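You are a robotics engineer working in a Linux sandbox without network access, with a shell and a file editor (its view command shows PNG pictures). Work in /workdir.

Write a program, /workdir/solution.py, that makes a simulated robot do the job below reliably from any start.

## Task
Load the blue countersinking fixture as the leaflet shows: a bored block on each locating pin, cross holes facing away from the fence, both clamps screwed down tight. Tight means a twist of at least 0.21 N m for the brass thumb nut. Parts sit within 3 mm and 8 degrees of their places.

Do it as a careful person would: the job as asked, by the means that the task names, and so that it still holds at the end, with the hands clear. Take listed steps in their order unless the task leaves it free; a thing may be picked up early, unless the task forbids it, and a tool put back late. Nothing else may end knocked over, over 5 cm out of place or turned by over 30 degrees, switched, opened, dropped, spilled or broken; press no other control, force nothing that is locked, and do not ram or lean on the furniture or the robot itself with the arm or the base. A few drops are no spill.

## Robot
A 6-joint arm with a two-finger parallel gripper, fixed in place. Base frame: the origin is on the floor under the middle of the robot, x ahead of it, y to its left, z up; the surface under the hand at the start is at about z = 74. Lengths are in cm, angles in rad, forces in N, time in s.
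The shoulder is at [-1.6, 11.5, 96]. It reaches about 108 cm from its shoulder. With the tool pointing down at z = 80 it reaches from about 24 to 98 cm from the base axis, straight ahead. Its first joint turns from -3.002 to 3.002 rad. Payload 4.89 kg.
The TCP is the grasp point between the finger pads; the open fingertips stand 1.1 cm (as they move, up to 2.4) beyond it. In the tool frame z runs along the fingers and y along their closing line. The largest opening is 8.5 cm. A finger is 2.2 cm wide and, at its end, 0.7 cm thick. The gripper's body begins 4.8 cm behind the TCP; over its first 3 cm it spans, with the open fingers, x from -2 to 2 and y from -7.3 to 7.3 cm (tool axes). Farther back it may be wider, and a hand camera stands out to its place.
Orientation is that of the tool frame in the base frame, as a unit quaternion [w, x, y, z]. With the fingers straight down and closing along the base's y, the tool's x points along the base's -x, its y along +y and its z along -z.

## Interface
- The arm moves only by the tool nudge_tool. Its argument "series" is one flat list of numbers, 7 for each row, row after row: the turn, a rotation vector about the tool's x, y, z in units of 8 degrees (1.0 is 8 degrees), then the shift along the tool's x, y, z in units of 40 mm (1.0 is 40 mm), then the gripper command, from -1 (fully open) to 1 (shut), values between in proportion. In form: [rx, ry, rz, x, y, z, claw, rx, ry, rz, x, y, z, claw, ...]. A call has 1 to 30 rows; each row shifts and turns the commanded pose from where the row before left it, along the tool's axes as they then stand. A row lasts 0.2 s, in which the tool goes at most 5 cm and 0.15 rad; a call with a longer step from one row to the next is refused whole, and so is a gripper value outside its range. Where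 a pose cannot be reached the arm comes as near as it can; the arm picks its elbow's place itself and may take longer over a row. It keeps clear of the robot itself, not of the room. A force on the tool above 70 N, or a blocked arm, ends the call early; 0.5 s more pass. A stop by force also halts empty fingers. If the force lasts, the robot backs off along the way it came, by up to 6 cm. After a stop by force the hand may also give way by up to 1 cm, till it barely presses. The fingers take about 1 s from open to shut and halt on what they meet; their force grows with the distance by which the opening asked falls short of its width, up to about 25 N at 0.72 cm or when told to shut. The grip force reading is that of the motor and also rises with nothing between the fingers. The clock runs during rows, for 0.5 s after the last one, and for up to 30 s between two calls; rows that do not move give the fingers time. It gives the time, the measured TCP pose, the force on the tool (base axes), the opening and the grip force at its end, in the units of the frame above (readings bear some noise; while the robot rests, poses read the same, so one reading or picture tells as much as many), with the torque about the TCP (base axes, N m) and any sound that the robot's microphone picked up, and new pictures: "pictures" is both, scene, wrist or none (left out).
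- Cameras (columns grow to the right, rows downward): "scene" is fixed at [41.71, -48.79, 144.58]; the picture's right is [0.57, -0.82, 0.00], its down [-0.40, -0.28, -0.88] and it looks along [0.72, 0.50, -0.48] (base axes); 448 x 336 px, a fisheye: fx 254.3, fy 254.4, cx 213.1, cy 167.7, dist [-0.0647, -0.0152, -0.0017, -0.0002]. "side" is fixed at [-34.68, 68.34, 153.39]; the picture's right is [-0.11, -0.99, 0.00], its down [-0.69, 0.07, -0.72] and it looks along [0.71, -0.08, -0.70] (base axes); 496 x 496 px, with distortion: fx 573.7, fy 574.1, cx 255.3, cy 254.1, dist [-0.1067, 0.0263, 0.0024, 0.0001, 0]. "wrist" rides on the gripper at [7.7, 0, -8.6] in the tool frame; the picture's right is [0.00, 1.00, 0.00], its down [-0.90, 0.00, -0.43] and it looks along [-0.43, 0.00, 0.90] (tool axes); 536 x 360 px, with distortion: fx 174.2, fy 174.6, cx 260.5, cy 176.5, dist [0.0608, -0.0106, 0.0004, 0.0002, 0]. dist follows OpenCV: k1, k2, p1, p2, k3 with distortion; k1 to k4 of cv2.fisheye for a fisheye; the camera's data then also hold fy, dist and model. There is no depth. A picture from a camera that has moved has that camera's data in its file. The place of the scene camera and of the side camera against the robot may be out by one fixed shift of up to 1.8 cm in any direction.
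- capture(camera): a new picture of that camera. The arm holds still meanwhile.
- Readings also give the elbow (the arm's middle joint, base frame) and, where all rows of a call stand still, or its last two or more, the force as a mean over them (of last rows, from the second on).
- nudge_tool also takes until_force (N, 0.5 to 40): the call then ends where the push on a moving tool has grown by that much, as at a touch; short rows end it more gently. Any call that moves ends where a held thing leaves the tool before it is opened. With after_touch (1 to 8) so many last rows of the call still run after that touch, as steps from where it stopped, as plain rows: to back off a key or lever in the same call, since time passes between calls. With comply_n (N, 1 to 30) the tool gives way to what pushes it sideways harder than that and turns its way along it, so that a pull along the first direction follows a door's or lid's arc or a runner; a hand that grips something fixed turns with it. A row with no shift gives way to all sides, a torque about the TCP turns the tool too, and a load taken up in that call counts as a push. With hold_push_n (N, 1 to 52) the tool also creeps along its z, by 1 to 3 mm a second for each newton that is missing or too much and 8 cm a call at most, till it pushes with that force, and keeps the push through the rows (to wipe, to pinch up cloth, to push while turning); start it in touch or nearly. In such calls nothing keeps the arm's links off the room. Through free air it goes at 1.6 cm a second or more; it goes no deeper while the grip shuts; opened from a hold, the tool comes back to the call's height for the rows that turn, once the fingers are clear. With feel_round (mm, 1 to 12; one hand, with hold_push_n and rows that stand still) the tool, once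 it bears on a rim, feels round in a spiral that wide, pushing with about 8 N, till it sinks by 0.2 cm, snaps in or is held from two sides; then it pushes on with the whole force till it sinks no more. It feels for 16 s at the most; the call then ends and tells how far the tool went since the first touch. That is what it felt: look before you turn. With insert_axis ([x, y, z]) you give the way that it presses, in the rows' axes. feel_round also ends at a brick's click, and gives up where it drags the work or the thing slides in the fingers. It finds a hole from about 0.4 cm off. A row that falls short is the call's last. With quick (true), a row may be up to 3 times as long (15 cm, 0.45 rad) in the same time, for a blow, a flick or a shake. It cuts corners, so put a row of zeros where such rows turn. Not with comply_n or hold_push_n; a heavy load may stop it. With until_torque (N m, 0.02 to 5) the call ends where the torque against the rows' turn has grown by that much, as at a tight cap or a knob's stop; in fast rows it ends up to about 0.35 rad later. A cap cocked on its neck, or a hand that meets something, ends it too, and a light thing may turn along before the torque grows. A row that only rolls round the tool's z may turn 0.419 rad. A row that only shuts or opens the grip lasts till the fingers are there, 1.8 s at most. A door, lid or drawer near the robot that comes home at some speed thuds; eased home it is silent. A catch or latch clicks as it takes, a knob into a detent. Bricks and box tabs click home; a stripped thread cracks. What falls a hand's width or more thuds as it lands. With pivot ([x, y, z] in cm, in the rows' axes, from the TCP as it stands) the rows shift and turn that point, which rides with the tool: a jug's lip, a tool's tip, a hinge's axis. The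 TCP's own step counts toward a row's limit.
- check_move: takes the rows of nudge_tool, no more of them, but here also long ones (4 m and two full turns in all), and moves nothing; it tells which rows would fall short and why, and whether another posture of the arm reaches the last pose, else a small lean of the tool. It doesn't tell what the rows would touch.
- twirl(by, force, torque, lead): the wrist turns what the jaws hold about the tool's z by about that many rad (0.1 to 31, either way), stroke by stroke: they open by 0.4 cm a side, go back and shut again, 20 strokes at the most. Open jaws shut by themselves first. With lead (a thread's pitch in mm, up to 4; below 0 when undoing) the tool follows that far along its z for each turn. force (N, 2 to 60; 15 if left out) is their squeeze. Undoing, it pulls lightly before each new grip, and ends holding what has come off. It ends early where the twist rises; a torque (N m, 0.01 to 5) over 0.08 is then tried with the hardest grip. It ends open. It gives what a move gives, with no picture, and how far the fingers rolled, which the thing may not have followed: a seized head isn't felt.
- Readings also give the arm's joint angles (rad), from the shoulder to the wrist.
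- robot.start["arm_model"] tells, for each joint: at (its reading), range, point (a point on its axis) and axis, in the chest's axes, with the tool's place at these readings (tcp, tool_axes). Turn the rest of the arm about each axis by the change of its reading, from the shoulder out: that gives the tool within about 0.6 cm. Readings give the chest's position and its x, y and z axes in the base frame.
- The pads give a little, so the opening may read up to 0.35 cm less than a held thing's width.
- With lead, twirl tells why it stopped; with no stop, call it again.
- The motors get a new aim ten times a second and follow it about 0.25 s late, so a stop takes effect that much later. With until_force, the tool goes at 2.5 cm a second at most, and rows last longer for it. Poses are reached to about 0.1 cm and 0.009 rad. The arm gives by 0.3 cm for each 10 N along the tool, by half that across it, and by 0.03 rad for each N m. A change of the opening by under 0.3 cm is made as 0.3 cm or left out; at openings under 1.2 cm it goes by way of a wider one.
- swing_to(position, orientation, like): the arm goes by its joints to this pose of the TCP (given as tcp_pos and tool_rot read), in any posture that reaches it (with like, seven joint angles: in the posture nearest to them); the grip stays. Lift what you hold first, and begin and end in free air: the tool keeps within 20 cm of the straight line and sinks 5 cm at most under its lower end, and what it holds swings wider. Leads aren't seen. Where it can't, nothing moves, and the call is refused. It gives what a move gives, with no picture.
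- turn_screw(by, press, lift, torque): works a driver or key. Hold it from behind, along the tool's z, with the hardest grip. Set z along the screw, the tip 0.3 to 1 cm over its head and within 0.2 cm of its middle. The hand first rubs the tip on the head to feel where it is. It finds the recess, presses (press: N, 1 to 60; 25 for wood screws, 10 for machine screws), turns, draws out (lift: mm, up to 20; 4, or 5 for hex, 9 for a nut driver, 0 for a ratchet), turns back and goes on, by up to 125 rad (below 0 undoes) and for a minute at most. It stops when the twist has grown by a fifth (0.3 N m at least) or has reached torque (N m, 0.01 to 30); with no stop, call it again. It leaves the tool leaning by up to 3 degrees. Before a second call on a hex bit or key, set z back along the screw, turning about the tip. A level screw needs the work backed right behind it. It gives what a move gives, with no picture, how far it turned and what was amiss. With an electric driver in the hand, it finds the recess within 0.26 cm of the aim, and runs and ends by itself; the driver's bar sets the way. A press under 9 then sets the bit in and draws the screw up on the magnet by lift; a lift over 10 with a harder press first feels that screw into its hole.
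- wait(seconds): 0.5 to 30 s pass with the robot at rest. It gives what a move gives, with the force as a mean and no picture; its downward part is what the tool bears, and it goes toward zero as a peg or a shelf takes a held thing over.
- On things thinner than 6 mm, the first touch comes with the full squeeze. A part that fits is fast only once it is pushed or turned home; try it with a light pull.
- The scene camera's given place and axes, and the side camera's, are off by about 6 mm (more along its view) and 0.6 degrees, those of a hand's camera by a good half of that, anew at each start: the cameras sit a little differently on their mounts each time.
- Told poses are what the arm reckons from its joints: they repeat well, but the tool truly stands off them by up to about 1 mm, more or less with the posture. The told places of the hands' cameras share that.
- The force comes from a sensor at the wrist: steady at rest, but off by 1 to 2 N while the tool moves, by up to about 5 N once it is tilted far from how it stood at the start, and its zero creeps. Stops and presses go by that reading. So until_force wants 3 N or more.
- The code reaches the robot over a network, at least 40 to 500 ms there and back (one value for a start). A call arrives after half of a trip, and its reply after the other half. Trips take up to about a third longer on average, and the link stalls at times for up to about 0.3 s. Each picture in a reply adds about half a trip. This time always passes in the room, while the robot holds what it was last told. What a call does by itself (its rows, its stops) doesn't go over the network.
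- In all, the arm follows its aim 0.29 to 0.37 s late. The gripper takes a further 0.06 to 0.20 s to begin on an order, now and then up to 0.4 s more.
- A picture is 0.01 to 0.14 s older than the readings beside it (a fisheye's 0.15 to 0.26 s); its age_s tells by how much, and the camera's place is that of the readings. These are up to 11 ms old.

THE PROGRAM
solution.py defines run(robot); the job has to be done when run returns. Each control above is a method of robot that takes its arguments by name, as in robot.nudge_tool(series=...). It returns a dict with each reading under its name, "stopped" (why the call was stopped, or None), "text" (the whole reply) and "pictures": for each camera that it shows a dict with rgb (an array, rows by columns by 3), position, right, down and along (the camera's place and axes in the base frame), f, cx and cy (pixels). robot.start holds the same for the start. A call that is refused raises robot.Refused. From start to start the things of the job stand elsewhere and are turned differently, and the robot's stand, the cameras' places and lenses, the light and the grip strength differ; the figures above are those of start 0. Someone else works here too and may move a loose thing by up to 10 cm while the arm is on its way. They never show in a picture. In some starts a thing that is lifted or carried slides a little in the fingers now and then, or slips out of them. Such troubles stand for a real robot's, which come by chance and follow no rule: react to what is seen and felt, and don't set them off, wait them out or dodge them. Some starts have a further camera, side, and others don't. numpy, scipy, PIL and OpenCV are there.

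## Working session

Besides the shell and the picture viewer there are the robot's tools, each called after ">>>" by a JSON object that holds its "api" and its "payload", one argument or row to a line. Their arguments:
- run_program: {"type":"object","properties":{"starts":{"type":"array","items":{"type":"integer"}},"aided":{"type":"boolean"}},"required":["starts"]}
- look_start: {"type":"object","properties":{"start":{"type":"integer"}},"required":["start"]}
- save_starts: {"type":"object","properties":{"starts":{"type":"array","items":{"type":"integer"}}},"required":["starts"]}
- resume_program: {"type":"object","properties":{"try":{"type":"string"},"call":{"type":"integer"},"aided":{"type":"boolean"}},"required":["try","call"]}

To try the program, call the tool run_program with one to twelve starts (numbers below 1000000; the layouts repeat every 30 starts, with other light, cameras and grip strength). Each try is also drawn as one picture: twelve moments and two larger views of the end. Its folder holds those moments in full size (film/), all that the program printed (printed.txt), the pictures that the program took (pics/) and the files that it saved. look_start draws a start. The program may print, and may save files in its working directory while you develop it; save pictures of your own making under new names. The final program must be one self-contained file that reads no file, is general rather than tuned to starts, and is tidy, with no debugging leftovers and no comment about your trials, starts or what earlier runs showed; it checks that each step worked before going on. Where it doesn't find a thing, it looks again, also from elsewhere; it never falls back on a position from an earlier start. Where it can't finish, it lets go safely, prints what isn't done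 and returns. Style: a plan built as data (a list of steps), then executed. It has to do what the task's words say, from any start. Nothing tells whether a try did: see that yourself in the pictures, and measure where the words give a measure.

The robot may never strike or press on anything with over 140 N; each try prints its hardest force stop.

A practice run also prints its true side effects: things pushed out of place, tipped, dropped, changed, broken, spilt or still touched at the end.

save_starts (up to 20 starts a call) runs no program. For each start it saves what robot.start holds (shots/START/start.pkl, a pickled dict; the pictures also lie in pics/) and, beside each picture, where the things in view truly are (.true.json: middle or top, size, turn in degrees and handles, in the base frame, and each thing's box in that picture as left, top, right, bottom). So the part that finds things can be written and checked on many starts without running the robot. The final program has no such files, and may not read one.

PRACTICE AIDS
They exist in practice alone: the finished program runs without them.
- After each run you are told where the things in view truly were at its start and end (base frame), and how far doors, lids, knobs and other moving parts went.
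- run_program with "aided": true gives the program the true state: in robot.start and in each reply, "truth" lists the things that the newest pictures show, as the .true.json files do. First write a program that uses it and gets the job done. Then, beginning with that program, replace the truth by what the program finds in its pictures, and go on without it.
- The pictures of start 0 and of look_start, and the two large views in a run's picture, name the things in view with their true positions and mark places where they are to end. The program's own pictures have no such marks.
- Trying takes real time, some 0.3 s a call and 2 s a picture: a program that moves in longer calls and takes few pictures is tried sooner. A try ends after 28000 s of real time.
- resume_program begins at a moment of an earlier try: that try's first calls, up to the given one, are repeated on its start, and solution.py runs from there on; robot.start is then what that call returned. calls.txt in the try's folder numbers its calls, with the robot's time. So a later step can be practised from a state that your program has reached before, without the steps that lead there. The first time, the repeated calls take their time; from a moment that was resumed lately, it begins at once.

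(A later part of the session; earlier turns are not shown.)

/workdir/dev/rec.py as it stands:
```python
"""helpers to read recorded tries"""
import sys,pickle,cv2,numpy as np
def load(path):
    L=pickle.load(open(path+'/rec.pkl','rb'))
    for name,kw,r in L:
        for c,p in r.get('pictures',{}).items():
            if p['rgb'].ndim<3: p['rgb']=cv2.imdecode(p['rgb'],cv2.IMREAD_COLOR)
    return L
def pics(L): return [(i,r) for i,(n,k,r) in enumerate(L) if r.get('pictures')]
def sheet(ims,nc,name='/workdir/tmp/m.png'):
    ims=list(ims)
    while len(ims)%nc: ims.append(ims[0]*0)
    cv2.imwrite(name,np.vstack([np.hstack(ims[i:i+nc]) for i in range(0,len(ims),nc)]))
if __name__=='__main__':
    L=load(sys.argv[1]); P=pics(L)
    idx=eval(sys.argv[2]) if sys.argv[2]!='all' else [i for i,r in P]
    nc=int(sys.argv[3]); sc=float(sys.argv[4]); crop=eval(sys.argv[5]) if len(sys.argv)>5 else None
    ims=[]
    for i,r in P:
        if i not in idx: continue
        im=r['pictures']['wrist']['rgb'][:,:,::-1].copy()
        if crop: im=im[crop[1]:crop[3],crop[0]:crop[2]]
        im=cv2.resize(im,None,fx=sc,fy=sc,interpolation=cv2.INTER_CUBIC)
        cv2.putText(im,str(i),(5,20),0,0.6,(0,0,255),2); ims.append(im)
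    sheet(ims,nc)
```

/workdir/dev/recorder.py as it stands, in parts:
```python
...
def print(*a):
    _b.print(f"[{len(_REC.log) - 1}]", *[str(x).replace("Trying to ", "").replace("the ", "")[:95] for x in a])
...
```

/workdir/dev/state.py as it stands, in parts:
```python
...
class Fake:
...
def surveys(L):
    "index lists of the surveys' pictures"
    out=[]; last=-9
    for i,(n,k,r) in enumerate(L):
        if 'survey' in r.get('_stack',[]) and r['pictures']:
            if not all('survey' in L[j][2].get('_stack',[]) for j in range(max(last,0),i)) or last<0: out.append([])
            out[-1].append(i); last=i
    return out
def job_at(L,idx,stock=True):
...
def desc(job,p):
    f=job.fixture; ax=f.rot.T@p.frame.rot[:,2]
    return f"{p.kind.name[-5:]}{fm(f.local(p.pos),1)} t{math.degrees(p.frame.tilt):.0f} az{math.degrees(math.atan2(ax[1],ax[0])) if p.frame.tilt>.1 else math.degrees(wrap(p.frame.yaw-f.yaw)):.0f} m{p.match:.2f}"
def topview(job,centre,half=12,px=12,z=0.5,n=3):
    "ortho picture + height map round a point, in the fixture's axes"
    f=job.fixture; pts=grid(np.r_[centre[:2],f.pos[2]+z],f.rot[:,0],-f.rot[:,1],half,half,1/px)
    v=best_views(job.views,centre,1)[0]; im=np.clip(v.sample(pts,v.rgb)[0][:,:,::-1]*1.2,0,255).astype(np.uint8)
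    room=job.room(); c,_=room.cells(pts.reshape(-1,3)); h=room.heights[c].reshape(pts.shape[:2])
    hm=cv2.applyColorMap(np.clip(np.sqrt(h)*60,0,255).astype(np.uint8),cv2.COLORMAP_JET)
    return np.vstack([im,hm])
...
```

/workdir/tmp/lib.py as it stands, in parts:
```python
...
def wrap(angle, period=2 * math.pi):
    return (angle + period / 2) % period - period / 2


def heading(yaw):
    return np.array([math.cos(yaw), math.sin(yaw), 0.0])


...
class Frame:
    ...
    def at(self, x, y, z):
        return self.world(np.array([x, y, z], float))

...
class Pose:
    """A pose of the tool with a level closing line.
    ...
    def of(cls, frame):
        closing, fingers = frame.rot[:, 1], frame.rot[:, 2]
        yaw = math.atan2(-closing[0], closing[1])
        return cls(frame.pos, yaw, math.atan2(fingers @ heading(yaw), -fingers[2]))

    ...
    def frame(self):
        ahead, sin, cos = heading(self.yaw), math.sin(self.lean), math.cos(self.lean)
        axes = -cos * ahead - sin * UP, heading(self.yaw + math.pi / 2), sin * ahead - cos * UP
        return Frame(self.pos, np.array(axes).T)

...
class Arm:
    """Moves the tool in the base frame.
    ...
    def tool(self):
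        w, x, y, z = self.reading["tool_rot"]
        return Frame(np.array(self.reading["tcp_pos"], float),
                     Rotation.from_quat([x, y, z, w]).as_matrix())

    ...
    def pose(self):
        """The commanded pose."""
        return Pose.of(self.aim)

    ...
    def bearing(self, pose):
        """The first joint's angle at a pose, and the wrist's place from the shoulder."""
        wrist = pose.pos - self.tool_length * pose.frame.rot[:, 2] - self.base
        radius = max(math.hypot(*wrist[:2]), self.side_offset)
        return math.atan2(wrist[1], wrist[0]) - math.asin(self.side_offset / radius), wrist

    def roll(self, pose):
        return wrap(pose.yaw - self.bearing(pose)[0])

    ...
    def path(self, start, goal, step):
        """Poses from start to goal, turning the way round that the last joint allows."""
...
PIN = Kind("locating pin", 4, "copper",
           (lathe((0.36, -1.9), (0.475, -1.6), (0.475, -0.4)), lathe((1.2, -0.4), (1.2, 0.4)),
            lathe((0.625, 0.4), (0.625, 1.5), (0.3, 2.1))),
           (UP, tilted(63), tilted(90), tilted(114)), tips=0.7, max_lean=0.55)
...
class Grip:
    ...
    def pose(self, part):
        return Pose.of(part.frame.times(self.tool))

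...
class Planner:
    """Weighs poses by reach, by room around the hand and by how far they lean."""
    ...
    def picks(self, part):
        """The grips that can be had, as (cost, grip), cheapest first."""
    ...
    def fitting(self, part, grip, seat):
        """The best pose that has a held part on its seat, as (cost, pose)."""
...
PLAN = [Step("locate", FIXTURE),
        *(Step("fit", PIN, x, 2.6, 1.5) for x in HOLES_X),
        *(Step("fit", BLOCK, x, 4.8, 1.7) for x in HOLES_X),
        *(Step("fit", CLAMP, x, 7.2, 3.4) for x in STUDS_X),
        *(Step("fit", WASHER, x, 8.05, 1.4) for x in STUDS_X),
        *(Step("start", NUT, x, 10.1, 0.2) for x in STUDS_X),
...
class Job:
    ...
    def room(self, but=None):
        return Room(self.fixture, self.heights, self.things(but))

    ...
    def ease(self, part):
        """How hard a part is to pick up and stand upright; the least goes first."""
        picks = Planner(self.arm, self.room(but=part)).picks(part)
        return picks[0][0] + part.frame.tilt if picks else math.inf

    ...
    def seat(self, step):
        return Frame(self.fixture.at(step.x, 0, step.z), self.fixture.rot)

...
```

```bash
cd /workdir && cat src/30_camera.py src/40_parts.py
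```

```text
# --------------------------------------------------------------------------- wrist camera

CAMERA_AXES = Rotation.from_matrix([[0, -0.9, -0.43], [1, 0, 0], [0, -0.43, 0.9]]).as_matrix()
CAMERA_PLACE = np.array([7.7, 0.0, -8.7])


# Colours as log(red / green), log(blue / green) and log(green), each less that of the bench's wood.
WOOD_FROM_GREY = np.array([0.145, -0.22, 1.2])
STAINS = {
    "wood": ((-0.06, -0.08, -1.2), (0.05, 0.10, 0.5)),
    "green": ((-0.90, -0.10, -2.0), (-0.28, 0.32, 0.5)),
    "blue": ((-1.20, 0.42, -2.0), (-0.26, 1.40, 1.0)),
    "beech": ((0.05, -0.30, -0.9), (0.17, -0.06, 0.5)),
    "copper": ((0.17, -1.60, -2.0), (0.90, -0.08, 1.0)),
    "brass": ((-0.15, -1.60, -1.2), (0.16, -0.28, 1.0)),
    "steel": ((-0.27, 0.15, -0.15), (-0.08, 0.44, 1.5)),
    "black": ((-0.30, 0.15, -2.0), (-0.08, 0.55, -0.1)),
}


class View:
    """One wrist picture.  `mount` holds the camera's shift and turn off its drawn place."""

    def __init__(self, reading, mount):
        picture = reading["pictures"]["wrist"]
        self.rgb = np.asarray(picture["rgb"], np.float32)
        self.focal = np.array([picture["f"], picture.get("fy", picture["f"])])
        self.middle = np.array([picture["cx"], picture["cy"]])
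        self.dist = np.r_[picture.get("dist", []), np.zeros(5)][:5]
        told = Rotation.from_matrix(np.c_[picture["right"], picture["down"], picture["along"]])
        self.tool = Frame(np.array(reading["tcp_pos"], float), told.as_matrix() @ CAMERA_AXES.T)
        self.opening = reading["width"]
        self.set_mount(mount)
        self.mask_hand()
        self.stains = self.sort_colours()

    def set_mount(self, mount):
        self.camera = self.tool.times(Frame(CAMERA_PLACE + mount[:3], CAMERA_AXES @ turn(mount[3:])))

    def mask_hand(self):
        hand = [self.tool.world(solid) for solid in finger_solids(self.opening) + [PALM]]
        self.hand = cv2.dilate(self.outline(hand), disc(2))

    def sort_colours(self):
        """A mask for each stain.  The grey hand, then the wood itself, set the white balance."""
        red, green, blue = cv2.split(np.log(cv2.GaussianBlur(self.rgb, (0, 0), 0.7) + 3))
        tint = cv2.merge([red - green, blue - green, green])
        wood = np.median(tint[cv2.erode(self.hand, disc(12)) > 0], axis=0) + WOOD_FROM_GREY
        for spread in (0.1, 0.06):
            near = (np.abs(tint - wood)[..., :2].max(2) < spread) & (self.hand == 0)
            if near.sum() > 4000:
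                wood = np.median(tint[near], axis=0)
        tint -= wood
        return {name: cv2.inRange(tint, *bounds) for name, bounds in STAINS.items()}

    def project(self, points):
        """Pixels of points; what is behind the lens or far off its axis lands outside the picture."""
        local = self.camera.local(points)
        depth = np.maximum(local[..., 2], 1e-3)
        x, y = local[..., 0] / depth, local[..., 1] / depth
        r2 = np.minimum(x * x + y * y, 3.6)
        k1, k2, p1, p2, k3 = self.dist
        scale = 1 + r2 * (k1 + r2 * (k2 + r2 * k3))
        xy = np.where(r2 < 3.6, x * y, 0)
        bent = np.stack([x * scale + 2 * p1 * xy + p2 * (r2 + 2 * np.minimum(x * x, r2)),
                         y * scale + 2 * p2 * xy + p1 * (r2 + 2 * np.minimum(y * y, r2))], -1)
        return np.clip(bent * self.focal + self.middle, -3000, 3000)

    def onto_level(self, points, z):
        """Where the lines of sight through some points meet a level plane."""
        sight = points - self.camera.pos
        return self.camera.pos + sight * ((z - self.camera.pos[2]) / sight[:, 2:])

    def outline(self, solids):
        """Mask of the pixels that convex solids cover."""
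        mask = np.zeros(self.rgb.shape[:2], np.uint8)
        for solid in solids:
            ahead = solid[self.camera.local(solid)[:, 2] > 0.3]
            if len(ahead) >= 3:
                paint(mask, self.project(ahead))
        return mask

    def sample(self, points, image, hidden=0):
        """An image of this view at a 2-D array of points, and which of them are in sight."""
        pixels = self.project(points).astype(np.float32)
        values = cv2.remap(image, pixels, None, cv2.INTER_LINEAR, borderMode=cv2.BORDER_REPLICATE)
        seen = cv2.remap(self.hand | hidden, pixels, None, cv2.INTER_NEAREST, borderValue=1) == 0
        return values, seen

    def share(self, stain, points, hidden=0):
        """How much of a stain there is at the points, from 0 to 1, and which are in sight."""
        values, seen = self.sample(points, self.stains[stain], hidden)
        return values * seen / np.float32(255), seen

    def pixel_size(self, point):
        return np.linalg.norm(point - self.camera.pos) / self.focal[0]


def find_hole(view, guess, radius, search):
    """The middle of a dark round hole in a level face near `guess`, or None."""
    step = radius / 10
    points = level_grid(guess, search + 1.6 * radius, step)
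    grey = view.rgb.mean(2)
    patch, seen = view.sample(points, grey)
    hole, half = np.pad(disc(9.7), 7), 16
    match = cv2.matchTemplate(patch, 1 - hole.astype(np.float32), cv2.TM_CCOEFF_NORMED)
    match *= cv2.erode(seen.astype(np.uint8), np.ones_like(hole))[half:-half, half:-half]
    _, score, _, (column, row) = cv2.minMaxLoc(match)
    if score < 0.72:
        return None
    centre = points[row + half, column + half].copy()
    spokes, radii = ring(1.0, 0.0, 32), np.linspace(0.45, 1.55, 45) * radius
    terms = np.c_[spokes[:, :2], np.ones(len(spokes))]
    for _ in range(3):
        pixels = view.project(centre + spokes[:, None] * radii[None, :, None])
        profile = cv2.remap(grey, pixels.astype(np.float32), None, cv2.INTER_CUBIC)
        rise = np.maximum(profile[:, 4:] - profile[:, :-4], 1e-3) ** 3
        edge = rise @ radii[2:-2] / rise.sum(1)
        fit = np.linalg.lstsq(terms, edge, rcond=None)[0]
        centre[:2] += fit[:2]
    round_enough = np.std(edge - terms @ fit) < max(0.03, 0.25 * view.pixel_size(centre))
    return centre if round_enough and abs(fit[2] - radius) < 0.2 * radius else None


# --------------------------------------------------------------------------- the fixture

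def blue_bars(view, bench):
    """Blue patches that could be all or part of the fixture, best first, as (frame, length)."""
    step = 0.25
    points = level_grid(np.r_[view.tool.pos[:2], bench + PLATE_TOP], 60, step)
    blue = (view.share("blue", points)[0] > 0.5).astype(np.uint8)
    blue = cv2.morphologyEx(blue, cv2.MORPH_CLOSE, np.ones((7, 7), np.uint8))
    blue = cv2.morphologyEx(blue, cv2.MORPH_OPEN, np.ones((11, 11), np.uint8))
    bars = []
    for contour in cv2.findContours(blue, cv2.RETR_EXTERNAL, cv2.CHAIN_APPROX_NONE)[0]:
        corners = cv2.boxPoints(cv2.minAreaRect(contour)) * step + points[0, 0, :2]
        short, long = sorted((corners[1] - corners[0], corners[2] - corners[1]), key=np.linalg.norm)
        length, width = np.linalg.norm(long), np.linalg.norm(short)
        if 11 < length < 35 and 4 < width < 11.5:
            bars.append((Frame.level([*corners.mean(0), bench], math.atan2(long[1], long[0])), length))
    return sorted(bars, key=lambda bar: abs(bar[1] - 28))


def fixture_in(view, bar):
    """The fixture's frame if a blue bar has its row of four holes, else None."""
    found = [(x, find_hole(view, bar.at(x, 0, PLATE_TOP), HOLE_RADIUS, 2.0)) for x in HOLES_X]
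    found = [(x, hole) for x, hole in found if hole is not None]
    if len(found) < 3:
        return None
    terms = np.array([[1.0, x] for x, _ in found])
    holes = np.array([hole[:2] for _, hole in found])
    middle, along = np.linalg.lstsq(terms, holes, rcond=None)[0]
    if abs(np.linalg.norm(along) - 1) > 0.08 or np.abs(terms @ [middle, along] - holes).max() > 0.3:
        return None
    frames = [Frame.level([*middle, bar.pos[2]], math.atan2(along[1], along[0]) + flip)
              for flip in (0, math.pi)]

    def blue_on_fence(frame):
        strip = grid(frame.at(0, 2.9, PLATE_TOP + 1.6), frame.rot[:, 0], frame.rot[:, 1], 12, 0.3, 0.15)
        return view.share("blue", strip)[0].mean()

    return min(frames, key=blue_on_fence)


def calibrate(views, fixture, mount, bench=None):
    """Fit the camera's mount and the fixture's frame to the holes in all views.

    `bench` is the bench's height, if it has been felt.
    """
    values = np.r_[mount, fixture.pos[:2], bench or fixture.pos[2], fixture.yaw]
    for search in (1.2, 0.3):
        sightings = []
        for view, x in itertools.product(views, HOLES_X):
            guess = fixture.at(x, 0, PLATE_TOP)
            sight = guess - view.camera.pos
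            if -sight[2] > 0.55 * np.linalg.norm(sight):
                hole = find_hole(view, guess, HOLE_RADIUS, search)
                if hole is not None:
                    sightings.append((view, x, view.project(hole)))
        if len(sightings) < 10:
            raise Trouble("the fixture's holes are not seen well enough")

        def misses(trial):
            frame = Frame.level(trial[6:9], trial[9])
            for view in views:
                view.set_mount(trial[:6])
            return np.concatenate([view.project(frame.at(x, 0, PLATE_TOP)) - pixel
                                   for view, x, pixel in sightings]
                                  + [trial[:3] * 0.2, trial[3:6] * 15, [20 * (trial[8] - (bench or trial[8]))]])

        values = least_squares(misses, values, loss="cauchy", f_scale=0.4).x
        fixture = Frame.level(values[6:9], values[9])
    return values[:6], fixture


# --------------------------------------------------------------------------- parts

def tilted(degrees):
    """The direction in a part that points up when its axis is tilted that far toward its x."""
    return np.array([-math.sin(math.radians(degrees)), 0.0, math.cos(math.radians(degrees))])


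@dataclass(frozen=True, eq=False)
class Kind:
    """A sort of part.  Its frame lies in the middle of its widest piece, with z along its axis."""
    name: str
    count: int
    stain: str
    solids: tuple          # convex pieces, from the bottom up
    rests: tuple           # ways to lie, each as the direction that points up; the first is upright
    symmetry: float = 0.0  # the least turn about z that leaves its shape as it was; 0 if round
    bore: float = 0.0
    mirror: bool = False   # its sides mirror the bench, so only the top shows its stain
    tips: float = 0.0      # how low on the upright part the fingertips go
    max_lean: float = 0.0  # of the hand that grips the upright part

    @cached_property
    def points(self):
        return np.concatenate(self.solids)

    @cached_property
    def cloud(self):
        return filled(self.solids, 0.2)

    @cached_property
    def radius(self):
        return np.hypot(*self.points[:, :2].T).max()

    def height_at(self, rest):
        return -(self.points @ rest).min()

    def lying(self, rest, spot, yaw):
        """The frame of a part that rests on a spot."""
        axis = np.cross(rest, UP) if abs(rest[2]) < 0.99 else heading(math.pi / 2)
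        rot = turn(UP * yaw) @ turn(axis / np.linalg.norm(axis) * math.acos(rest[2]))
        return Frame(spot + UP * self.height_at(rest), rot)


PIN = Kind("locating pin", 4, "copper",
           (lathe((0.36, -1.9), (0.475, -1.6), (0.475, -0.4)), lathe((1.2, -0.4), (1.2, 0.4)),
            lathe((0.625, 0.4), (0.625, 1.5), (0.3, 2.1))),
           (UP, tilted(63), tilted(90), tilted(114)), tips=0.7, max_lean=0.55)
BLOCK = Kind("bored block", 4, "steel", (box(-2.1, 2.1, -2.1, 2.1, -1.8, 1.8),),
             (UP, tilted(90)), symmetry=math.pi / 2, bore=0.63, mirror=True, tips=0.0, max_lean=0.66)
CLAMP = Kind("clamp", 2, "black",
             (np.r_[box(-1.0, 1.0, -1.5, 1.5, -1.4, -1.4), box(-1.25, 1.25, -1.5, 1.5, -0.6, -0.6)],
              box(-2.2, 2.2, -1.5, 1.5, -0.6, 0.6)),
             (UP, heading(math.pi / 2), tilted(90), -UP), symmetry=math.pi, bore=0.45,
             tips=-0.42, max_lean=0.55)
WASHER = Kind("washer", 2, "steel", (lathe((1.25, -0.25), (1.25, 0.25)),), (UP,),
              bore=0.47, mirror=True, tips=-0.13, max_lean=0.33)
NUT = Kind("thumb nut", 2, "brass", (lathe((1.0, -1.1), (1.0, -0.6)), lathe((1.5, -0.6), (1.5, 0.6))),
           (UP, tilted(90), -UP), bore=0.43, tips=-0.55, max_lean=0.44)
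STAND = Kind("pin stand", 1, "beech", (box(-8.4, 8.4, -2.4, 2.4, -1.0, 1.0),), (UP,), symmetry=math.pi)
FIXTURE = Kind("fixture", 1, "blue",
               (box(-14, 14, -4, 4, 0, PLATE_TOP), box(-15.8, 15.8, -1.3, 1.3, 0, 1.2),
                box(-14, 14, 2.25, 3.45, PLATE_TOP, 3.95),
                *(lathe((0.4, PLATE_TOP), (0.4, STUD_TOP)) + [x, 0, 0] for x in STUDS_X)), (UP,))


@dataclass(eq=False)
class Part:
    kind: Kind
    frame: Frame
    match: float = 1.0   # how well it fits the pictures
    faced: bool = False  # a block's cross hole is known to be on its -y side

    @property
    def pos(self):
        return self.frame.pos

    @property
    def solids(self):
        return [self.frame.world(solid) for solid in self.kind.solids]

    def top_face(self, solid):
        """The corners of a piece's level top, if it has one."""
        heights = solid @ self.frame.rot[2]
        top = solid[heights > heights.max() - 0.45]
        flat = np.abs(self.frame.rot[2]).max() > 0.99 and (self.kind.symmetry or self.stands)
        return top if flat else None

    @property
    def stands(self):
        return abs(self.frame.rot[2, 2]) > 0.9

    @property
    def bore_rim(self):
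        """The upper rim of the hole through the part, if that looks up."""
        if self.kind.bore and self.stands:
            ends = self.kind.points[:, 2]
            return ring(self.kind.bore, ends.max() if self.frame.rot[2, 2] > 0 else ends.min())
        return None


def screened(view, things, point):
    """Mask of what stands between the camera and a point."""
    screens = []
    for thing in things:
        target, eye = thing.frame.local(np.array([point, view.camera.pos]))
        for solid in thing.kind.solids:
            nearest = np.clip(target, solid.min(0), solid.max(0))
            if (eye - nearest) @ (target - nearest) <= 0:
                screens.append(thing.frame.world(solid))
    return view.outline(screens)


def candidates(kind, views, centre, half):
    """Spots on the level of `centre` where the views agree on a patch of the kind's stain."""
    step = 0.25
    top = max(kind.solids, key=lambda solid: np.ptp(solid[:, 0]))[:, 2].max()
    points = level_grid(centre + UP * (kind.height_at(UP) + top - 0.2), half, step)
    total, weights = 0, 1e-9
    for view in views:
        share, seen = view.share(kind.stain, points)
        weight = seen / np.linalg.norm(points - view.camera.pos, axis=2) ** 4
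        total, weights = total + share * weight * 1e6, weights + weight * 1e6
    stain = (total / weights).astype(np.float32)
    inner, outer = disc(0.9 * kind.radius / step), disc((kind.radius + 1.2) / step)
    response = (1.6 * cv2.filter2D(stain, -1, inner / inner.sum())
                - 1.6 * cv2.filter2D(stain, -1, outer / outer.sum()))
    peaks = (response > 0.16) & (response >= cv2.dilate(response, inner))
    return [np.r_[spot[:2], centre[2]] for spot in points[peaks][np.argsort(-response[peaks])]]


def match_shape(kind, frames, views, others, search=1.2):
    """Of some frames, each free to shift on its level, the one that best explains the stain.

    The part's `match` tells how well it does; None if the part would be mostly out of sight.
    """
    step = 0.1 if kind.radius < 4 else 0.3
    slack, half = round(search / step), np.linalg.norm(kind.points, axis=1).max() + 1.6
    level = frames[0].pos
    points = level_grid(level, half + slack * step, step)
    patches = [(view, *view.share(kind.stain, points, screened(view, others, level))) for view in views]

    def drawn(part, view, whole=False):
        def pixels(solid):
            return (view.onto_level(part.frame.world(solid), level[2]) - points[0, 0])[:, :2] / step - slack

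        mask = np.zeros((len(points) - 2 * slack,) * 2, np.float32)
        for solid in kind.solids:
            top = part.top_face(solid) if kind.mirror and not whole else None
            paint(mask, pixels(solid if top is None else top))
        if kind.mirror and not whole and part.stands:
            paint(mask, pixels(part.bore_rim), 0)
        return mask

    trials = []
    for frame in frames:
        part = Part(kind, frame)
        gain = sum(cv2.matchTemplate(2 * share - seen, drawn(part, view), cv2.TM_CCORR)
                   for view, share, seen in patches)
        trials.append((*cv2.minMaxLoc(gain)[1::2], part))
    _, (column, row), part = max(trials, key=lambda trial: trial[0])
    found = expected = stray = in_sight = 0
    for view, share, seen in patches:
        mask, whole = drawn(part, view), drawn(part, view, whole=True)
        window = np.s_[row:row + len(mask), column:column + len(mask)]
        fringe = cv2.dilate(whole, disc(0.7 / step)) - cv2.dilate(whole, disc(0.15 / step))
        found += (share[window] * mask).sum()
        expected += (seen[window] * mask).sum()
        stray += (share[window] * fringe).sum()
        in_sight = max(in_sight, (seen[window] * mask).sum() / mask.sum())
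    if in_sight < 0.45:
        return None
    shift = np.array([column - slack, row - slack, 0, 0, 0, 0]) * step
    return Part(kind, part.frame.moved(shift), found / (expected + stray))


def visible_edges(part, view, hidden):
    """Points along the edges that a view shows, in the part's frame, and their normals in the picture."""
    eye = part.frame.local(view.camera.pos)
    shapes = [(solid, solid) for solid in part.kind.solids]
    shapes += [(part.top_face(solid), solid) for solid in part.kind.solids]
    shapes.append((part.bore_rim, None))
    edges, normals = [], []
    for shape, owner in shapes:
        if shape is None:
            continue
        cover = [] if owner is None else [
            part.frame.world(solid) for solid in part.kind.solids if solid is not owner
            and (solid[:, 2].mean() - owner[:, 2].mean()) * (eye[2] - owner[:, 2].mean()) > 0]
        covered = view.hand | hidden | view.outline(cover)
        pixels = view.project(part.frame.world(shape)).astype(np.float32)
        hull = cv2.convexHull(pixels, returnPoints=False)[:, 0]
        for a, b in zip(hull, np.roll(hull, 1)):
            along = pixels[b] - pixels[a]
            count = math.ceil(np.linalg.norm(along) / 2)
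            for share in (np.arange(count) + 0.5) / max(count, 1):
                point = shape[a] + share * (shape[b] - shape[a])
                column, row = np.round(pixels[a] + share * along).astype(int)
                if 3 < row < covered.shape[0] - 4 and 3 < column < covered.shape[1] - 4 \
                        and not covered[row, column]:
                    edges.append(point)
                    normals.append(np.array([along[1], -along[0]]) / np.linalg.norm(along))
    return np.reshape(edges, (-1, 3)), np.reshape(normals, (-1, 2))


def fit_edges(part, views, others, freedoms, reaches=(2.5, 1.5, 1.2)):
    """Move a part until its edges lie on those of the pictures.

    Each row of `freedoms` is a likely step of the part (shift and turn).  Returns the part
    with the share of its edges that were found.
    """
    start, amounts = part.frame, np.zeros(len(freedoms))
    hidden = [screened(view, others, part.pos) for view in views]
    found = 0.0
    for reach in reaches:
        part = replace(part, frame=start.moved(amounts @ freedoms))
        offsets = np.arange(-reach - 0.5, reach + 0.51, 0.125)
        rows, misses, weights = [], [], []
        for view, mask in zip(views, hidden):
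            edges, normals = visible_edges(part, view, mask)
            if len(edges) == 0:
                continue
            pixels = view.project(part.frame.world(edges))
            line = (pixels[:, None] + normals[:, None] * offsets[:, None]).astype(np.float32)
            profile = cv2.remap(np.sqrt(view.rgb), line, None, cv2.INTER_CUBIC)
            rise = np.linalg.norm(profile[:, 8:] - profile[:, :-8], axis=2)
            peak = rise.argmax(1)
            misses.append(offsets[4:-4][peak])
            weights.append(np.clip(rise.max(1) - 0.4, 0, 1) * (peak > 0) * (peak < rise.shape[1] - 1))
            rows.append(np.array([((view.project(part.frame.moved(0.05 * step).world(edges)) - pixels)
                                   * normals).sum(1) / 0.05 for step in freedoms]).T)
        if not rows:
            break
        rows, misses, weights = map(np.concatenate, (rows, misses, weights))
        change = np.zeros(len(freedoms))
        for _ in range(6):
            trust = weights / (1 + ((misses - rows @ change) / 0.5) ** 2)
            change = np.linalg.solve(rows.T * trust @ rows + np.eye(len(freedoms)),
                                     rows.T * trust @ misses - amounts)
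        amounts += change
        found = np.mean((weights > 0.1) & (np.abs(misses - rows @ change) < 0.7))
    return replace(part, frame=start.moved(amounts @ freedoms)), found


ON_A_LEVEL = np.diag([0.5, 0.5, 0, 0, 0, 0.2])[[0, 1, 5]]


def best_views(views, point, count=3):
    """The nearest views that have a point well in sight."""
    patch = level_grid(point, 1.5, 1.5)
    clear = [view for view in views if view.share("wood", patch)[1].mean() > 0.6]
    return sorted(clear, key=lambda view: view.pixel_size(point))[:count]


def locate(kind, spot, views, others):
    """The part of this kind that rests near a spot, or None."""
    views = best_views(views, spot + UP * kind.height_at(UP))
    fits = []
    for rest in kind.rests if views else ():
        span = kind.symmetry if abs(rest[2]) > 0.99 else 2 * math.pi
        frames = [kind.lying(rest, spot, yaw) for yaw in np.arange(0, span or 0.1, math.pi / 18)]
        part = match_shape(kind, frames, views, others)
        if part and part.match > 0.5:
            part, edges = fit_edges(part, views, others, ON_A_LEVEL)
            fits.append(replace(part, match=part.match * edges))
    return max(fits, key=lambda fit: fit.match + 0.08 * (fit.frame.tilt < 0.1), default=None)


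def sits(part, view, others):
    """Whether a picture shows the edges and the stain of a part in this very place."""
    seen, edges = fit_edges(part, [view], others, np.diag([0.05, 0.05, 0.3, 0, 0, 0.05])[[0, 1, 2, 5]])
    faces = [part.top_face(solid) if part.kind.mirror else solid for solid in part.kind.solids]
    mask = view.outline(map(seen.frame.world, faces)) > (view.hand | screened(view, others, part.pos))
    stain = np.count_nonzero(view.stains[part.kind.stain][mask]) / max(mask.sum(), 1)
    return edges > 0.4 and edges + stain > 1.0 and abs(seen.pos[2] - part.pos[2]) < 0.45


def cross_hole_evidence(block, view, others):
    """For each side of a block, how dark a spot its middle has; NaN where it is not seen well."""
    evidence = np.full(4, np.nan)
    hidden = screened(view, others, block.pos)
    spot = np.pad(disc(3.2), 6).astype(np.float32)
    around = (disc(9) - np.pad(disc(6), 3)).astype(np.float32)
    for side in range(4):
        normal = block.frame.rot @ heading(side * math.pi / 2)
        middle = block.pos + 2.1 * normal
        sight = view.camera.pos - middle
        if sight @ normal > np.linalg.norm(sight) * max(0.43, 2.8 * view.pixel_size(middle)):
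            face = grid(middle, np.cross(UP, normal), UP, 0.96, 0.96, 0.08)
            grey, seen = view.sample(face, view.rgb.mean(2), hidden)
            if seen.all():
                means = [cv2.matchTemplate(grey, part / part.sum(), cv2.TM_CCORR) for part in (spot, around)]
                evidence[side] = (1 - means[0] / means[1]).max()
    return evidence
```

```bash
cd /workdir && cat dev/recorder.py dev/state.py dev/log.py; ls; ls tries 2>/dev/null | tail -30
```

```text
# ---- practice only
import pickle as _pickle, time as _time, sys as _sys, builtins as _b
_run = run
_LOG = []
class _Recorder:
    def __init__(s, robot):
        s._r, s.start, s.Refused, s.log = robot, robot.start, robot.Refused, [("start", {}, s._strip(robot.start))]
    def _strip(s, r):
        r = dict(r)
        r["pictures"] = {c: dict(p, rgb=cv2.imencode(".png", np.asarray(p["rgb"]))[1]) for c, p in (r.get("pictures") or {}).items() if c == "wrist"}
        return r
    def __getattr__(s, name):
        def call(**kw):
            r = getattr(s._r, name)(**kw)
            f, stack, job, step = _sys._getframe(1), [], None, None
            while f:
                if isinstance(f.f_locals.get("self"), Job):
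                    job = f.f_locals["self"]; stack.append(f.f_code.co_name)
                    if isinstance(f.f_locals.get("step"), Step): step = f.f_locals["step"]
                f = f.f_back
            d = s._strip(r); d["_stack"] = stack[::-1]; d["_step"] = str(step)
            if job is not None and job.fixture is not None:
                d["_fix"] = (job.fixture.pos, job.fixture.yaw); d["_mount"] = job.mount
                d["_held"] = job.held and (job.held[0].kind.name, job.held[1].tool.pos, job.held[1].tool.rot)
            s.log.append((name, kw, d))
            return r
        return call
def print(*a):
    _b.print(f"[{len(_REC.log) - 1}]", *[str(x).replace("Trying to ", "").replace("the ", "")[:95] for x in a])
def run(robot):
    global _REC
    _REC = _Recorder(robot)
    try:
        _run(_REC)
    finally:
        _pickle.dump(_REC.log, open("rec.pkl", "wb"))
        _b.print("cpu", round(_time.process_time()))
"""rebuild the Job as it stood after a survey of a recorded try"""
import sys,glob; sys.path[:0]=['/workdir/dev']
from log import *
from rec import *
np.set_printoptions(precision=2,suppress=True,linewidth=170)
class Fake:
    Refused=ValueError
    def __init__(s,start): s.start=start
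def surveys(L):
    "index lists of the surveys' pictures"
    out=[]; last=-9
    for i,(n,k,r) in enumerate(L):
        if 'survey' in r.get('_stack',[]) and r['pictures']:
            if not all('survey' in L[j][2].get('_stack',[]) for j in range(max(last,0),i)) or last<0: out.append([])
            out[-1].append(i); last=i
    return out
def job_at(L,idx,stock=True):
    job=Job(Fake(L[0][2])); r=L[idx[-1]][2]
    job.fixture=Frame.level(*r['_fix']); job.mount=r['_mount']; job.arm.reading=r; job.arm.resync()
    names=[str(s) for s in PLAN]; st=r['_step']
    j=names.index(st) if st in names else next((n for n,s in enumerate(names) if s.endswith(st)),0)
    job.step=PLAN[j]
    for s in PLAN[1:j]: job.fitted[s.kind,s.x]=Part(s.kind,job.seat(s))
    job.views=[View(L[i][2],job.mount) for i in idx]
    T={}
    for i in idx:
        for t in L[i][2].get('truth') or []: T[t['name'],tuple(t['centre'])]=t
    job.truth=list(T.values())
    if stock: job.take_stock()
    return job
def desc(job,p):
    f=job.fixture; ax=f.rot.T@p.frame.rot[:,2]
    return f"{p.kind.name[-5:]}{fm(f.local(p.pos),1)} t{math.degrees(p.frame.tilt):.0f} az{math.degrees(math.atan2(ax[1],ax[0])) if p.frame.tilt>.1 else math.degrees(wrap(p.frame.yaw-f.yaw)):.0f} m{p.match:.2f}"
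def topview(job,centre,half=12,px=12,z=0.5,n=3):
    "ortho picture + height map round a point, in the fixture's axes"
    f=job.fixture; pts=grid(np.r_[centre[:2],f.pos[2]+z],f.rot[:,0],-f.rot[:,1],half,half,1/px)
    v=best_views(job.views,centre,1)[0]; im=np.clip(v.sample(pts,v.rgb)[0][:,:,::-1]*1.2,0,255).astype(np.uint8)
    room=job.room(); c,_=room.cells(pts.reshape(-1,3)); h=room.heights[c].reshape(pts.shape[:2])
    hm=cv2.applyColorMap(np.clip(np.sqrt(h)*60,0,255).astype(np.uint8),cv2.COLORMAP_JET)
    return np.vstack([im,hm])
def all_jobs():
    J=pickle.load(open('/workdir/tmp/jobs.pkl','rb')); K={k.name:k for k in (PIN,BLOCK,CLAMP,WASHER,NUT,STAND)}
    for job in J.values():
        job.arm.reading=job.arm.robot.start; job.fitted={}
        for p in job.loose: p.kind=K[p.kind.name]
    return J
"""python3 dev/log.py RUN first last : one line a call"""
import sys,pickle,math; sys.path[:0]=['/workdir/tmp','/workdir/dev']
from lib import *
def tool(r):
    w,x,y,z=r['tool_rot']; return Frame(np.array(r['tcp_pos']),Rotation.from_quat([x,y,z,w]).as_matrix())
def fm(v,n=2): return '('+' '.join(f'{x:.{n}f}' for x in v)+')'
SK=('complete','carry_out','go','look','look_from')
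def line(i,n,k,r):
    if 'tcp_pos' not in r: return f'{i} {n}'
    T=tool(r); p=Pose.of(T); f=Frame.level(*r['_fix']) if '_fix' in r else Frame.level([0,0,0],0)
    st=r.get('stopped') or ''; st=st.replace('stopped in row','row').replace('the force on the tool changed by as much as was asked','FORCE').split('; the commanded')[0][:110]
    oor=[str(v)[:70] for kk,v in r.items() if kk.startswith('out of reach')]
    heard=[l for l in r['text'].split('\n') if 'heard' in l or 'sound' in l]
    near=[t for t in r.get('truth') or [] if apart(t['centre'],T.pos)<4 and 'tilt' in t]
    near=sorted(near,key=lambda t:np.linalg.norm(t['centre']-T.pos))[:1]
    tr=[f"{t['name'][-6:]}{fm(f.local(np.array(t['centre'])),1)} y{math.degrees(wrap(math.radians(t['yaw'])-f.yaw)):.0f} t{t['tilt']}" for t in near]
    return f"{i} {r['t']:.0f}s {'.'.join(s for s in r.get('_stack',[]) if s not in SK)} {fm(f.local(T.pos))} y{math.degrees(wrap(p.yaw-f.yaw)):.0f} l{math.degrees(p.lean):.0f} w{r['width']:.2f} F{fm(r['force'],0)} Tz{r['torque'][2]:.2f} {'P ' if r['pictures'] else ''}{st} {' '.join(oor+heard+tr)}"
if __name__=='__main__':
    L=pickle.load(open(f'/workdir/runs/{sys.argv[1]}/rec.pkl','rb')); last=None
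    for i in range(int(sys.argv[2]),min(len(L),int(sys.argv[3])+1)):
        if L[i][2].get('_step')!=last: last=L[i][2].get('_step'); print('--',last)
        print(line(i,*L[i]))
build.sh
dev
pics
runs
shots
solution.py
src
src_v1
start0
tmp
```

```bash
cd /workdir && cat runs/015_start2/printed.txt | head -30; python3 dev/log.py 015_start2 20 45; python3 - <<'E'
import pickle
L=pickle.load(open('runs/015_start2/rec.pkl','rb'))
print(L[0][2]['arm_model'])
for i,(n,k,r) in enumerate(L):
    o=[kk for kk in r if kk.startswith('out of reach')]
    if o: print(i,r['text'][:1500]); break
E
```

```text
[23] fit locating pin at -10.6 cm: arm was stopped: out of reach, approached as far as arm can
[25] fit locating pin at -10.6 cm: arm was stopped: out of reach, approached as far as arm can
[27] fit locating pin at -10.6 cm: arm was stopped: out of reach, approached as far as arm can
[52] fit locating pin at -10.6 cm: arm was stopped: out of reach, approached as far as arm can
[77] fit locating pin at -10.6 cm: arm was stopped: out of reach, approached as far as arm can
[79] fit locating pin at -10.6 cm: arm was stopped: out of reach, approached as far as arm can
[81] fit locating pin at -10.6 cm: arm was stopped: out of reach, approached as far as arm can
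[105] fit locating pin at -10.6 cm: locating pin was not gripped
[105] Stopped: could not fit locating pin at -10.6 cm. Not done: fit locating pin at -10.6 cm; fit lo
cpu 45
-- fit the locating pin at -10.6 cm
20 72s fit.fetch.pick (-14.42 -10.76 10.21) y77 l-19 w2.84 F(1 0 -1) Tz0.00 P  ng pin(-14.4 -10.9 1.9) y-21 t0
21 76s fit.fetch.pick (-14.43 -10.66 5.20) y78 l-19 w2.84 F(1 0 -0) Tz-0.02  ng pin(-14.4 -10.9 1.9) y-21 t0
22 77s fit.fetch.pick (-14.44 -10.66 5.23) y78 l-19 w1.24 F(1 0 -0) Tz-0.01 P  ng pin(-14.4 -10.9 1.9) y-21 t1
23 79s fit.lower_onto (-14.06 -9.94 12.43) y90 l-19 w1.24 F(1 0 -2) Tz-0.02 P  row 5 (row 5: joint 3 at its end (1 is at the shoulder); short by 0.4  ng pin(-14.0 -10.2 9.1) y-8 t0
24 81s withdraw (-13.89 -10.06 14.03) y90 l-18 w1.24 F(1 0 -1) Tz-0.01  row 2 (row 2: joint 3 at its end (1 is at the shoulder); short by 1.7  ng pin(-13.9 -10.3 10.7) y-9 t0
25 82s withdraw.set_down (-13.43 -11.09 14.00) y105 l-18 w1.24 F(2 0 -1) Tz-0.05  row 5 (row 5: joint 3 at its end (1 is at the shoulder); short by 0.3  ng pin(-13.4 -11.2 10.7) y6 t1
26 84s withdraw (-13.26 -11.24 15.60) y105 l-18 w1.24 F(0 -0 -1) Tz-0.04  row 2 (row 2: joint 3 at its end (1 is at the shoulder); short by 1.7  ng pin(-13.2 -11.4 12.3) y6 t1
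27 86s withdraw.set_down (-13.08 -11.93 15.56) y124 l-18 w1.24 F(0 0 -1) Tz-0.02  row 5 (row 5: joint 3 at its end (1 is at the shoulder); short by 0.3  ng pin(-13.0 -12.0 12.3) y25 t1
28 87s withdraw (-13.01 -12.09 17.19) y124 l-17 w1.24 F(1 -1 -2) Tz-0.03  row 2 (row 2: joint 3 at its end (1 is at the shoulder); short by 1.8  ng pin(-12.9 -12.1 13.9) y25 t2
29 90s withdraw.set_down (-15.64 -10.60 10.23) y180 l-19 w1.24 F(0 -1 -1) Tz0.03  ng pin(-15.4 -10.6 6.9) y81 t0
30 93s withdraw.set_down (-15.71 -10.57 6.71) y180 l-19 w1.24 F(1 -1 -1) Tz0.02  ng pin(-15.4 -10.6 3.4) y81 t0
31 97s withdraw.set_down (-15.71 -10.53 5.24) y180 l-19 w1.24 F(1 -1 -0) Tz0.03 row 19: FORCE ng pin(-15.5 -10.5 1.9) y81 t0
32 99s withdraw.set_down.let_go (-15.70 -10.52 5.24) y180 l-19 w2.84 F(1 -1 -1) Tz0.01  ng pin(-15.5 -10.5 1.9) y81 t0
33 100s withdraw.set_down.rise (-15.73 -10.52 10.25) y180 l-19 w2.84 F(0 -0 -2) Tz0.00  ng pin(-15.5 -10.5 1.9) y81 t0
34 105s inspect (-10.62 -3.05 13.01) y90 l17 w2.84 F(0 -1 -1) Tz0.01 P  
35 108s survey (-0.01 -7.99 19.42) y90 l0 w8.53 F(0 -1 -0) Tz0.00 P  
36 111s survey (23.93 -7.98 19.50) y90 l0 w8.53 F(1 -0 -1) Tz-0.02 P  ng pin(24.5 -8.1 1.9) y156 t0
37 114s survey (26.95 7.03 19.43) y90 l14 w8.53 F(0 -1 -1) Tz-0.01 P  
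38 118s survey (-0.07 7.04 19.42) y90 l14 w8.53 F(1 -1 -0) Tz0.03 P  
39 121s survey (-19.22 -2.17 19.50) y90 l14 w8.53 F(1 -1 -1) Tz0.01 P  
40 124s survey (-21.23 -10.80 19.55) y90 l0 w8.53 F(0 -1 -1) Tz-0.01 P  
41 128s survey (11.07 -12.96 18.02) y90 l0 w8.53 F(1 0 -1) Tz0.00 P  
42 131s survey (33.96 -9.90 18.04) y90 l0 w8.53 F(0 0 -0) Tz-0.03 P  
43 135s survey (35.98 7.03 19.99) y90 l14 w8.53 F(1 -1 -0) Tz0.01 P  
44 138s survey (11.95 5.08 17.98) y90 l6 w8.53 F(1 -0 -0) Tz0.02 P  ng pin(12.8 6.6 1.9) y-71 t0
45 142s survey (-9.85 1.72 18.02) y90 l6 w8.53 F(0 -1 -1) Tz-0.01 P  
{'at': [0.88785, -0.25028, 0.0, 1.83225, 1.58284, 1.57097, 0.88767], 'range': [[-2.96706, 2.96706], [-1.65806, 1.95477], [0.0, 0.0], [0.03491, 2.86234], [-1.15192, 4.76475], [-2.96706, 2.96706], [-3.05433, 3.05433]], 'point': [[6.0, 0.0, 0.0], [-4.71, 8.71, 0.0], [-4.71, 8.71, 0.0], [-1.19, -7.73, 41.18], [23.55, 22.68, 40.74], [13.7, 30.7, 40.74], [20.01, 38.46, 30.75]], 'axis': [[0.0, 0.0, 1.0], [-0.7758, 0.631, 0.0], [0.0, 0.0, 0.0], [-0.7758, 0.631, 0.0], [0.7758, -0.631, 0.0], [-0.631, -0.7758, -0.0009], [0.0007, 0.0006, -1.0]], 'slides': [False, False, False, False, False, False, False], 'tcp': [20.02, 38.47, 16.54], 'tool_axes': [[-1.0, -0.0002, -0.0007], [-0.0002, 1.0, 0.0006], [0.0007, 0.0006, -1.0]]}
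23 t: 79.3
tcp_pos: [12.13, 84.4, 86.49]
tool_rot: [-0.15, -0.38, 0.911, -0.06]
force: [1.4, 0.0, -1.7]
torque: [-0.06, 0.22, -0.02]
width: 1.24
finger_force: 37.8
joint angles: [1.293, 1.326, 0.0, 0.091, 1.133, 1.412, 0.48]
elbow: [16.59, 39.91, 106.19]
out of reach, approached as far as the arm can: row 5 (row 5: joint 3 at its end (1 is at the shoulder); short by 0.4 cm and 0.052 rad)
joints allow a turn about the tool's z of: [2.443, -3.491]
chest position: [0.01, -0.0, 96.02]
chest axes: [[1.0, 0.0, 0.0], [0.0, 1.0, 0.0], [0.0, 0.0, 1.0]]
```

```bash
cd /workdir && cat > tmp/reach.py <<'E'
import sys; sys.path[:0]=['/workdir/dev']
from state import *
import glob
rows=[]
for d in sorted(glob.glob('runs/015_start*'))+sorted(glob.glob('runs/013_start*')):
    try: L=pickle.load(open(d+'/rec.pkl','rb'))
    except Exception as e: continue
    arm=Arm(Fake(L[0][2])); errs=[]; mn=9; lj=0
    for n,k,r in L[1:]:
        if 'tcp_pos' not in r: continue
        p=Pose.of(tool(r)); bearing,wrist=arm.bearing(p); rot=p.frame.rot
        link=np.cross(rot[:,2],heading(bearing+math.pi/2)); link/=np.linalg.norm(link)
        fe=wrist-arm.wrist_link*link; dist=math.hypot(fe@heading(bearing),fe[2])
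        j=r['joint angles']; e=j[3]; mn=min(mn,e); lj=max(lj,abs(j[6]))
        m=L[0][2]['arm_model']; P=np.array(m['point']); A=np.array(m['axis'])
        a,b=[np.linalg.norm(np.cross(q-pp,A[1])) for pp,q in ((P[1],P[3]),(P[3],P[4]))]
        errs.append(dist-math.sqrt(a*a+b*b+2*a*b*math.cos(e)))
    print(d,f'stretch {arm.stretch:.2f} err {np.min(errs):.2f} {np.max(errs):.2f} min elbow {mn:.2f} max j6 {lj:.2f}', arm.base, round(arm.side_offset,2),round(arm.wrist_link,2),round(arm.tool_length,2))
E
python3 tmp/reach.py
```

```text
runs/015_start11 stretch 81.71 err -0.13 0.12 min elbow 0.24 max j6 2.65 [ 6.   -0.01 96.01] 13.4 10.0 24.21
runs/015_start12 stretch 81.70 err -0.15 0.10 min elbow 0.23 max j6 2.62 [ 6.  0. 96.] 13.4 10.0 24.2
runs/015_start14 stretch 81.70 err -0.18 0.36 min elbow 0.34 max j6 2.63 [ 6.   -0.01 96.01] 13.4 10.0 24.2
runs/015_start16 stretch 81.70 err -0.10 0.12 min elbow 0.35 max j6 2.70 [ 5.99  0.   95.99] 13.39 9.99 24.2
runs/015_start18 stretch 81.70 err -0.15 0.18 min elbow 0.33 max j6 2.68 [ 5.99 -0.01 96.02] 13.38 10.0 24.2
runs/015_start19 stretch 81.70 err -0.09 0.18 min elbow 0.83 max j6 1.66 [ 5.99  0.   96.01] 13.39 10.0 24.2
runs/015_start2 stretch 81.71 err -0.11 0.09 min elbow 0.02 max j6 1.90 [ 6.01  0.   96.02] 13.4 10.0 24.21
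runs/015_start20 stretch 81.71 err -0.14 0.17 min elbow 0.32 max j6 2.62 [ 6.02  0.02 96.01] 13.4 10.0 24.2
runs/015_start26 stretch 81.70 err -0.11 0.10 min elbow 0.27 max j6 1.70 [ 5.99  0.01 96.  ] 13.41 9.99 24.2
runs/015_start3 stretch 81.69 err -0.10 0.26 min elbow 0.04 max j6 2.62 [ 6.   -0.01 96.  ] 13.39 10.01 24.21
runs/015_start5 stretch 81.70 err -0.23 0.17 min elbow 0.25 max j6 2.82 [ 6.01  0.01 95.99] 13.4 10.0 24.2
runs/015_start8 stretch 81.71 err -0.20 0.42 min elbow 0.54 max j6 2.69 [ 6.    0.01 96.  ] 13.4 10.0 24.2
runs/013_start13 stretch 81.70 err -0.11 0.11 min elbow 0.50 max j6 2.65 [ 5.98  0.   95.98] 13.37 10.0 24.21
runs/013_start14 stretch 81.70 err -0.10 0.08 min elbow 0.21 max j6 1.78 [ 6.   -0.01 96.01] 13.4 10.0 24.2
runs/013_start15 stretch 81.71 err -0.14 0.28 min elbow 0.28 max j6 2.61 [ 6.    0.02 96.  ] 13.41 10.0 24.2
runs/013_start16 stretch 81.70 err -0.07 0.11 min elbow 0.56 max j6 1.64 [ 5.99  0.   95.99] 13.39 9.99 24.2
runs/013_start17 stretch 81.70 err -0.11 0.14 min elbow 0.48 max j6 2.61 [ 5.99  0.02 96.  ] 13.4 9.99 24.2
runs/013_start18 stretch 81.70 err -0.28 0.15 min elbow 0.31 max j6 1.63 [ 5.99 -0.01 96.02] 13.38 10.0 24.2
runs/013_start20 stretch 81.71 err -0.12 0.07 min elbow 0.31 max j6 2.15 [ 6.02  0.02 96.01] 13.4 10.0 24.2
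runs/013_start21 stretch 81.69 err -0.18 0.12 min elbow 0.28 max j6 2.84 [ 6.01  0.   96.01] 13.39 10.0 24.21
runs/013_start22 stretch 81.69 err -0.10 0.37 min elbow 0.35 max j6 2.64 [ 6.02 -0.01 95.98] 13.39 10.01 24.2
runs/013_start24 stretch 81.69 err -0.14 0.11 min elbow 0.60 max j6 2.62 [ 6.02 -0.01 96.  ] 13.4 10.0 24.21
runs/013_start25 stretch 81.70 err -0.14 0.10 min elbow 0.65 max j6 2.61 [ 6.   -0.01 96.  ] 13.4 10.01 24.21
runs/013_start28 stretch 81.70 err -0.11 0.08 min elbow 0.26 max j6 2.84 [ 6.   -0.01 96.02] 13.4 10.0 24.21
```

```bash
cd /workdir && cat > tmp/t1.py <<'E'
import sys; sys.path[:0]=['/workdir/dev']
from state import *
def opts(job,part,seat,n=8):
    pl=Planner(job.arm,job.room(but=part)); picks=pl.picks(part)
    print(desc(job,part),len(picks))
    for c,g in picks[:n]+[p for p in picks[n:] if p[1].upright][:6]:
        P=g.pose(part); f=pl.fitting(part,g,seat)
        print(f'  c{c:.2f} up{g.upright} w{g.width} yaw{math.degrees(wrap(P.yaw-job.fixture.yaw)):.0f} lean{math.degrees(P.lean):.0f} roll{job.arm.roll(P):.1f} fit{f[0]:.2f}', f[1] and (round(math.degrees(wrap(f[1].yaw-job.fixture.yaw))),round(math.degrees(f[1].lean))))
if __name__=='__main__':
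    L=pickle.load(open('runs/015_start2/rec.pkl','rb')); S=surveys(L); job=job_at(L,S[0])
    for p in job.loose:
        if p.kind is PIN: print(job.ease(p)); opts(job,p,job.seat(PLAN[1]),5)
    print([desc(job,p) for p in job.loose])
    cv2.imwrite('tmp/m.png',topview(job,job.fixture.at(-14,-8,0),half=20,px=10))
E
python3 tmp/t1.py
```

```text
Traceback (most recent call last):
  File "/workdir/tmp/t1.py", line 10, in <module>
    L=pickle.load(open('runs/015_start2/rec.pkl','rb')); S=surveys(L); job=job_at(L,S[0])
                                                                           ~~~~~~^^^^^^^^
  File "/workdir/dev/state.py", line 24, in job_at
    job.views=[View(L[i][2],job.mount) for i in idx]
               ~~~~^^^^^^^^^^^^^^^^^^^
  File "/workdir/tmp/lib.py", line 388, in __init__
    self.stains = self.sort_colours()
                  ~~~~~~~~~~~~~~~~~^^
  File "/workdir/tmp/lib.py", line 399, in sort_colours
    red, green, blue = cv2.split(np.log(cv2.GaussianBlur(self.rgb, (0, 0), 0.7) + 3))
    ^^^^^^^^^^^^^^^^
ValueError: not enough values to unpack (expected 3, got 1)
```

```bash
cd /workdir && cat dev/rec.py; sed -i "s#L=pickle.load(open('runs/015_start2/rec.pkl','rb'))#L=load('015_start2')#" tmp/t1.py; python3 tmp/t1.py
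```

```text
"""helpers to read recorded tries"""
import sys,pickle,cv2,numpy as np
def load(path):
    L=pickle.load(open(path+'/rec.pkl','rb'))
    for name,kw,r in L:
        for c,p in r.get('pictures',{}).items():
            if p['rgb'].ndim<3: p['rgb']=cv2.imdecode(p['rgb'],cv2.IMREAD_COLOR)
    return L
def pics(L): return [(i,r) for i,(n,k,r) in enumerate(L) if r.get('pictures')]
def sheet(ims,nc,name='/workdir/tmp/m.png'):
    ims=list(ims)
    while len(ims)%nc: ims.append(ims[0]*0)
    cv2.imwrite(name,np.vstack([np.hstack(ims[i:i+nc]) for i in range(0,len(ims),nc)]))
if __name__=='__main__':
    L=load(sys.argv[1]); P=pics(L)
    idx=eval(sys.argv[2]) if sys.argv[2]!='all' else [i for i,r in P]
    nc=int(sys.argv[3]); sc=float(sys.argv[4]); crop=eval(sys.argv[5]) if len(sys.argv)>5 else None
    ims=[]
    for i,r in P:
        if i not in idx: continue
        im=r['pictures']['wrist']['rgb'][:,:,::-1].copy()
        if crop: im=im[crop[1]:crop[3],crop[0]:crop[2]]
        im=cv2.resize(im,None,fx=sc,fy=sc,interpolation=cv2.INTER_CUBIC)
        cv2.putText(im,str(i),(5,20),0,0.6,(0,0,255),2); ims.append(im)
    sheet(ims,nc)Traceback (most recent call last):
  File "/workdir/tmp/t1.py", line 10, in <module>
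    L=load('015_start2'); S=surveys(L); job=job_at(L,S[0])
  File "/workdir/dev/rec.py", line 4, in load
    L=pickle.load(open(path+'/rec.pkl','rb'))
                  ~~~~^^^^^^^^^^^^^^^^^^^^^^
FileNotFoundError: [Errno 2] No such file or directory: '015_start2/rec.pkl'
```

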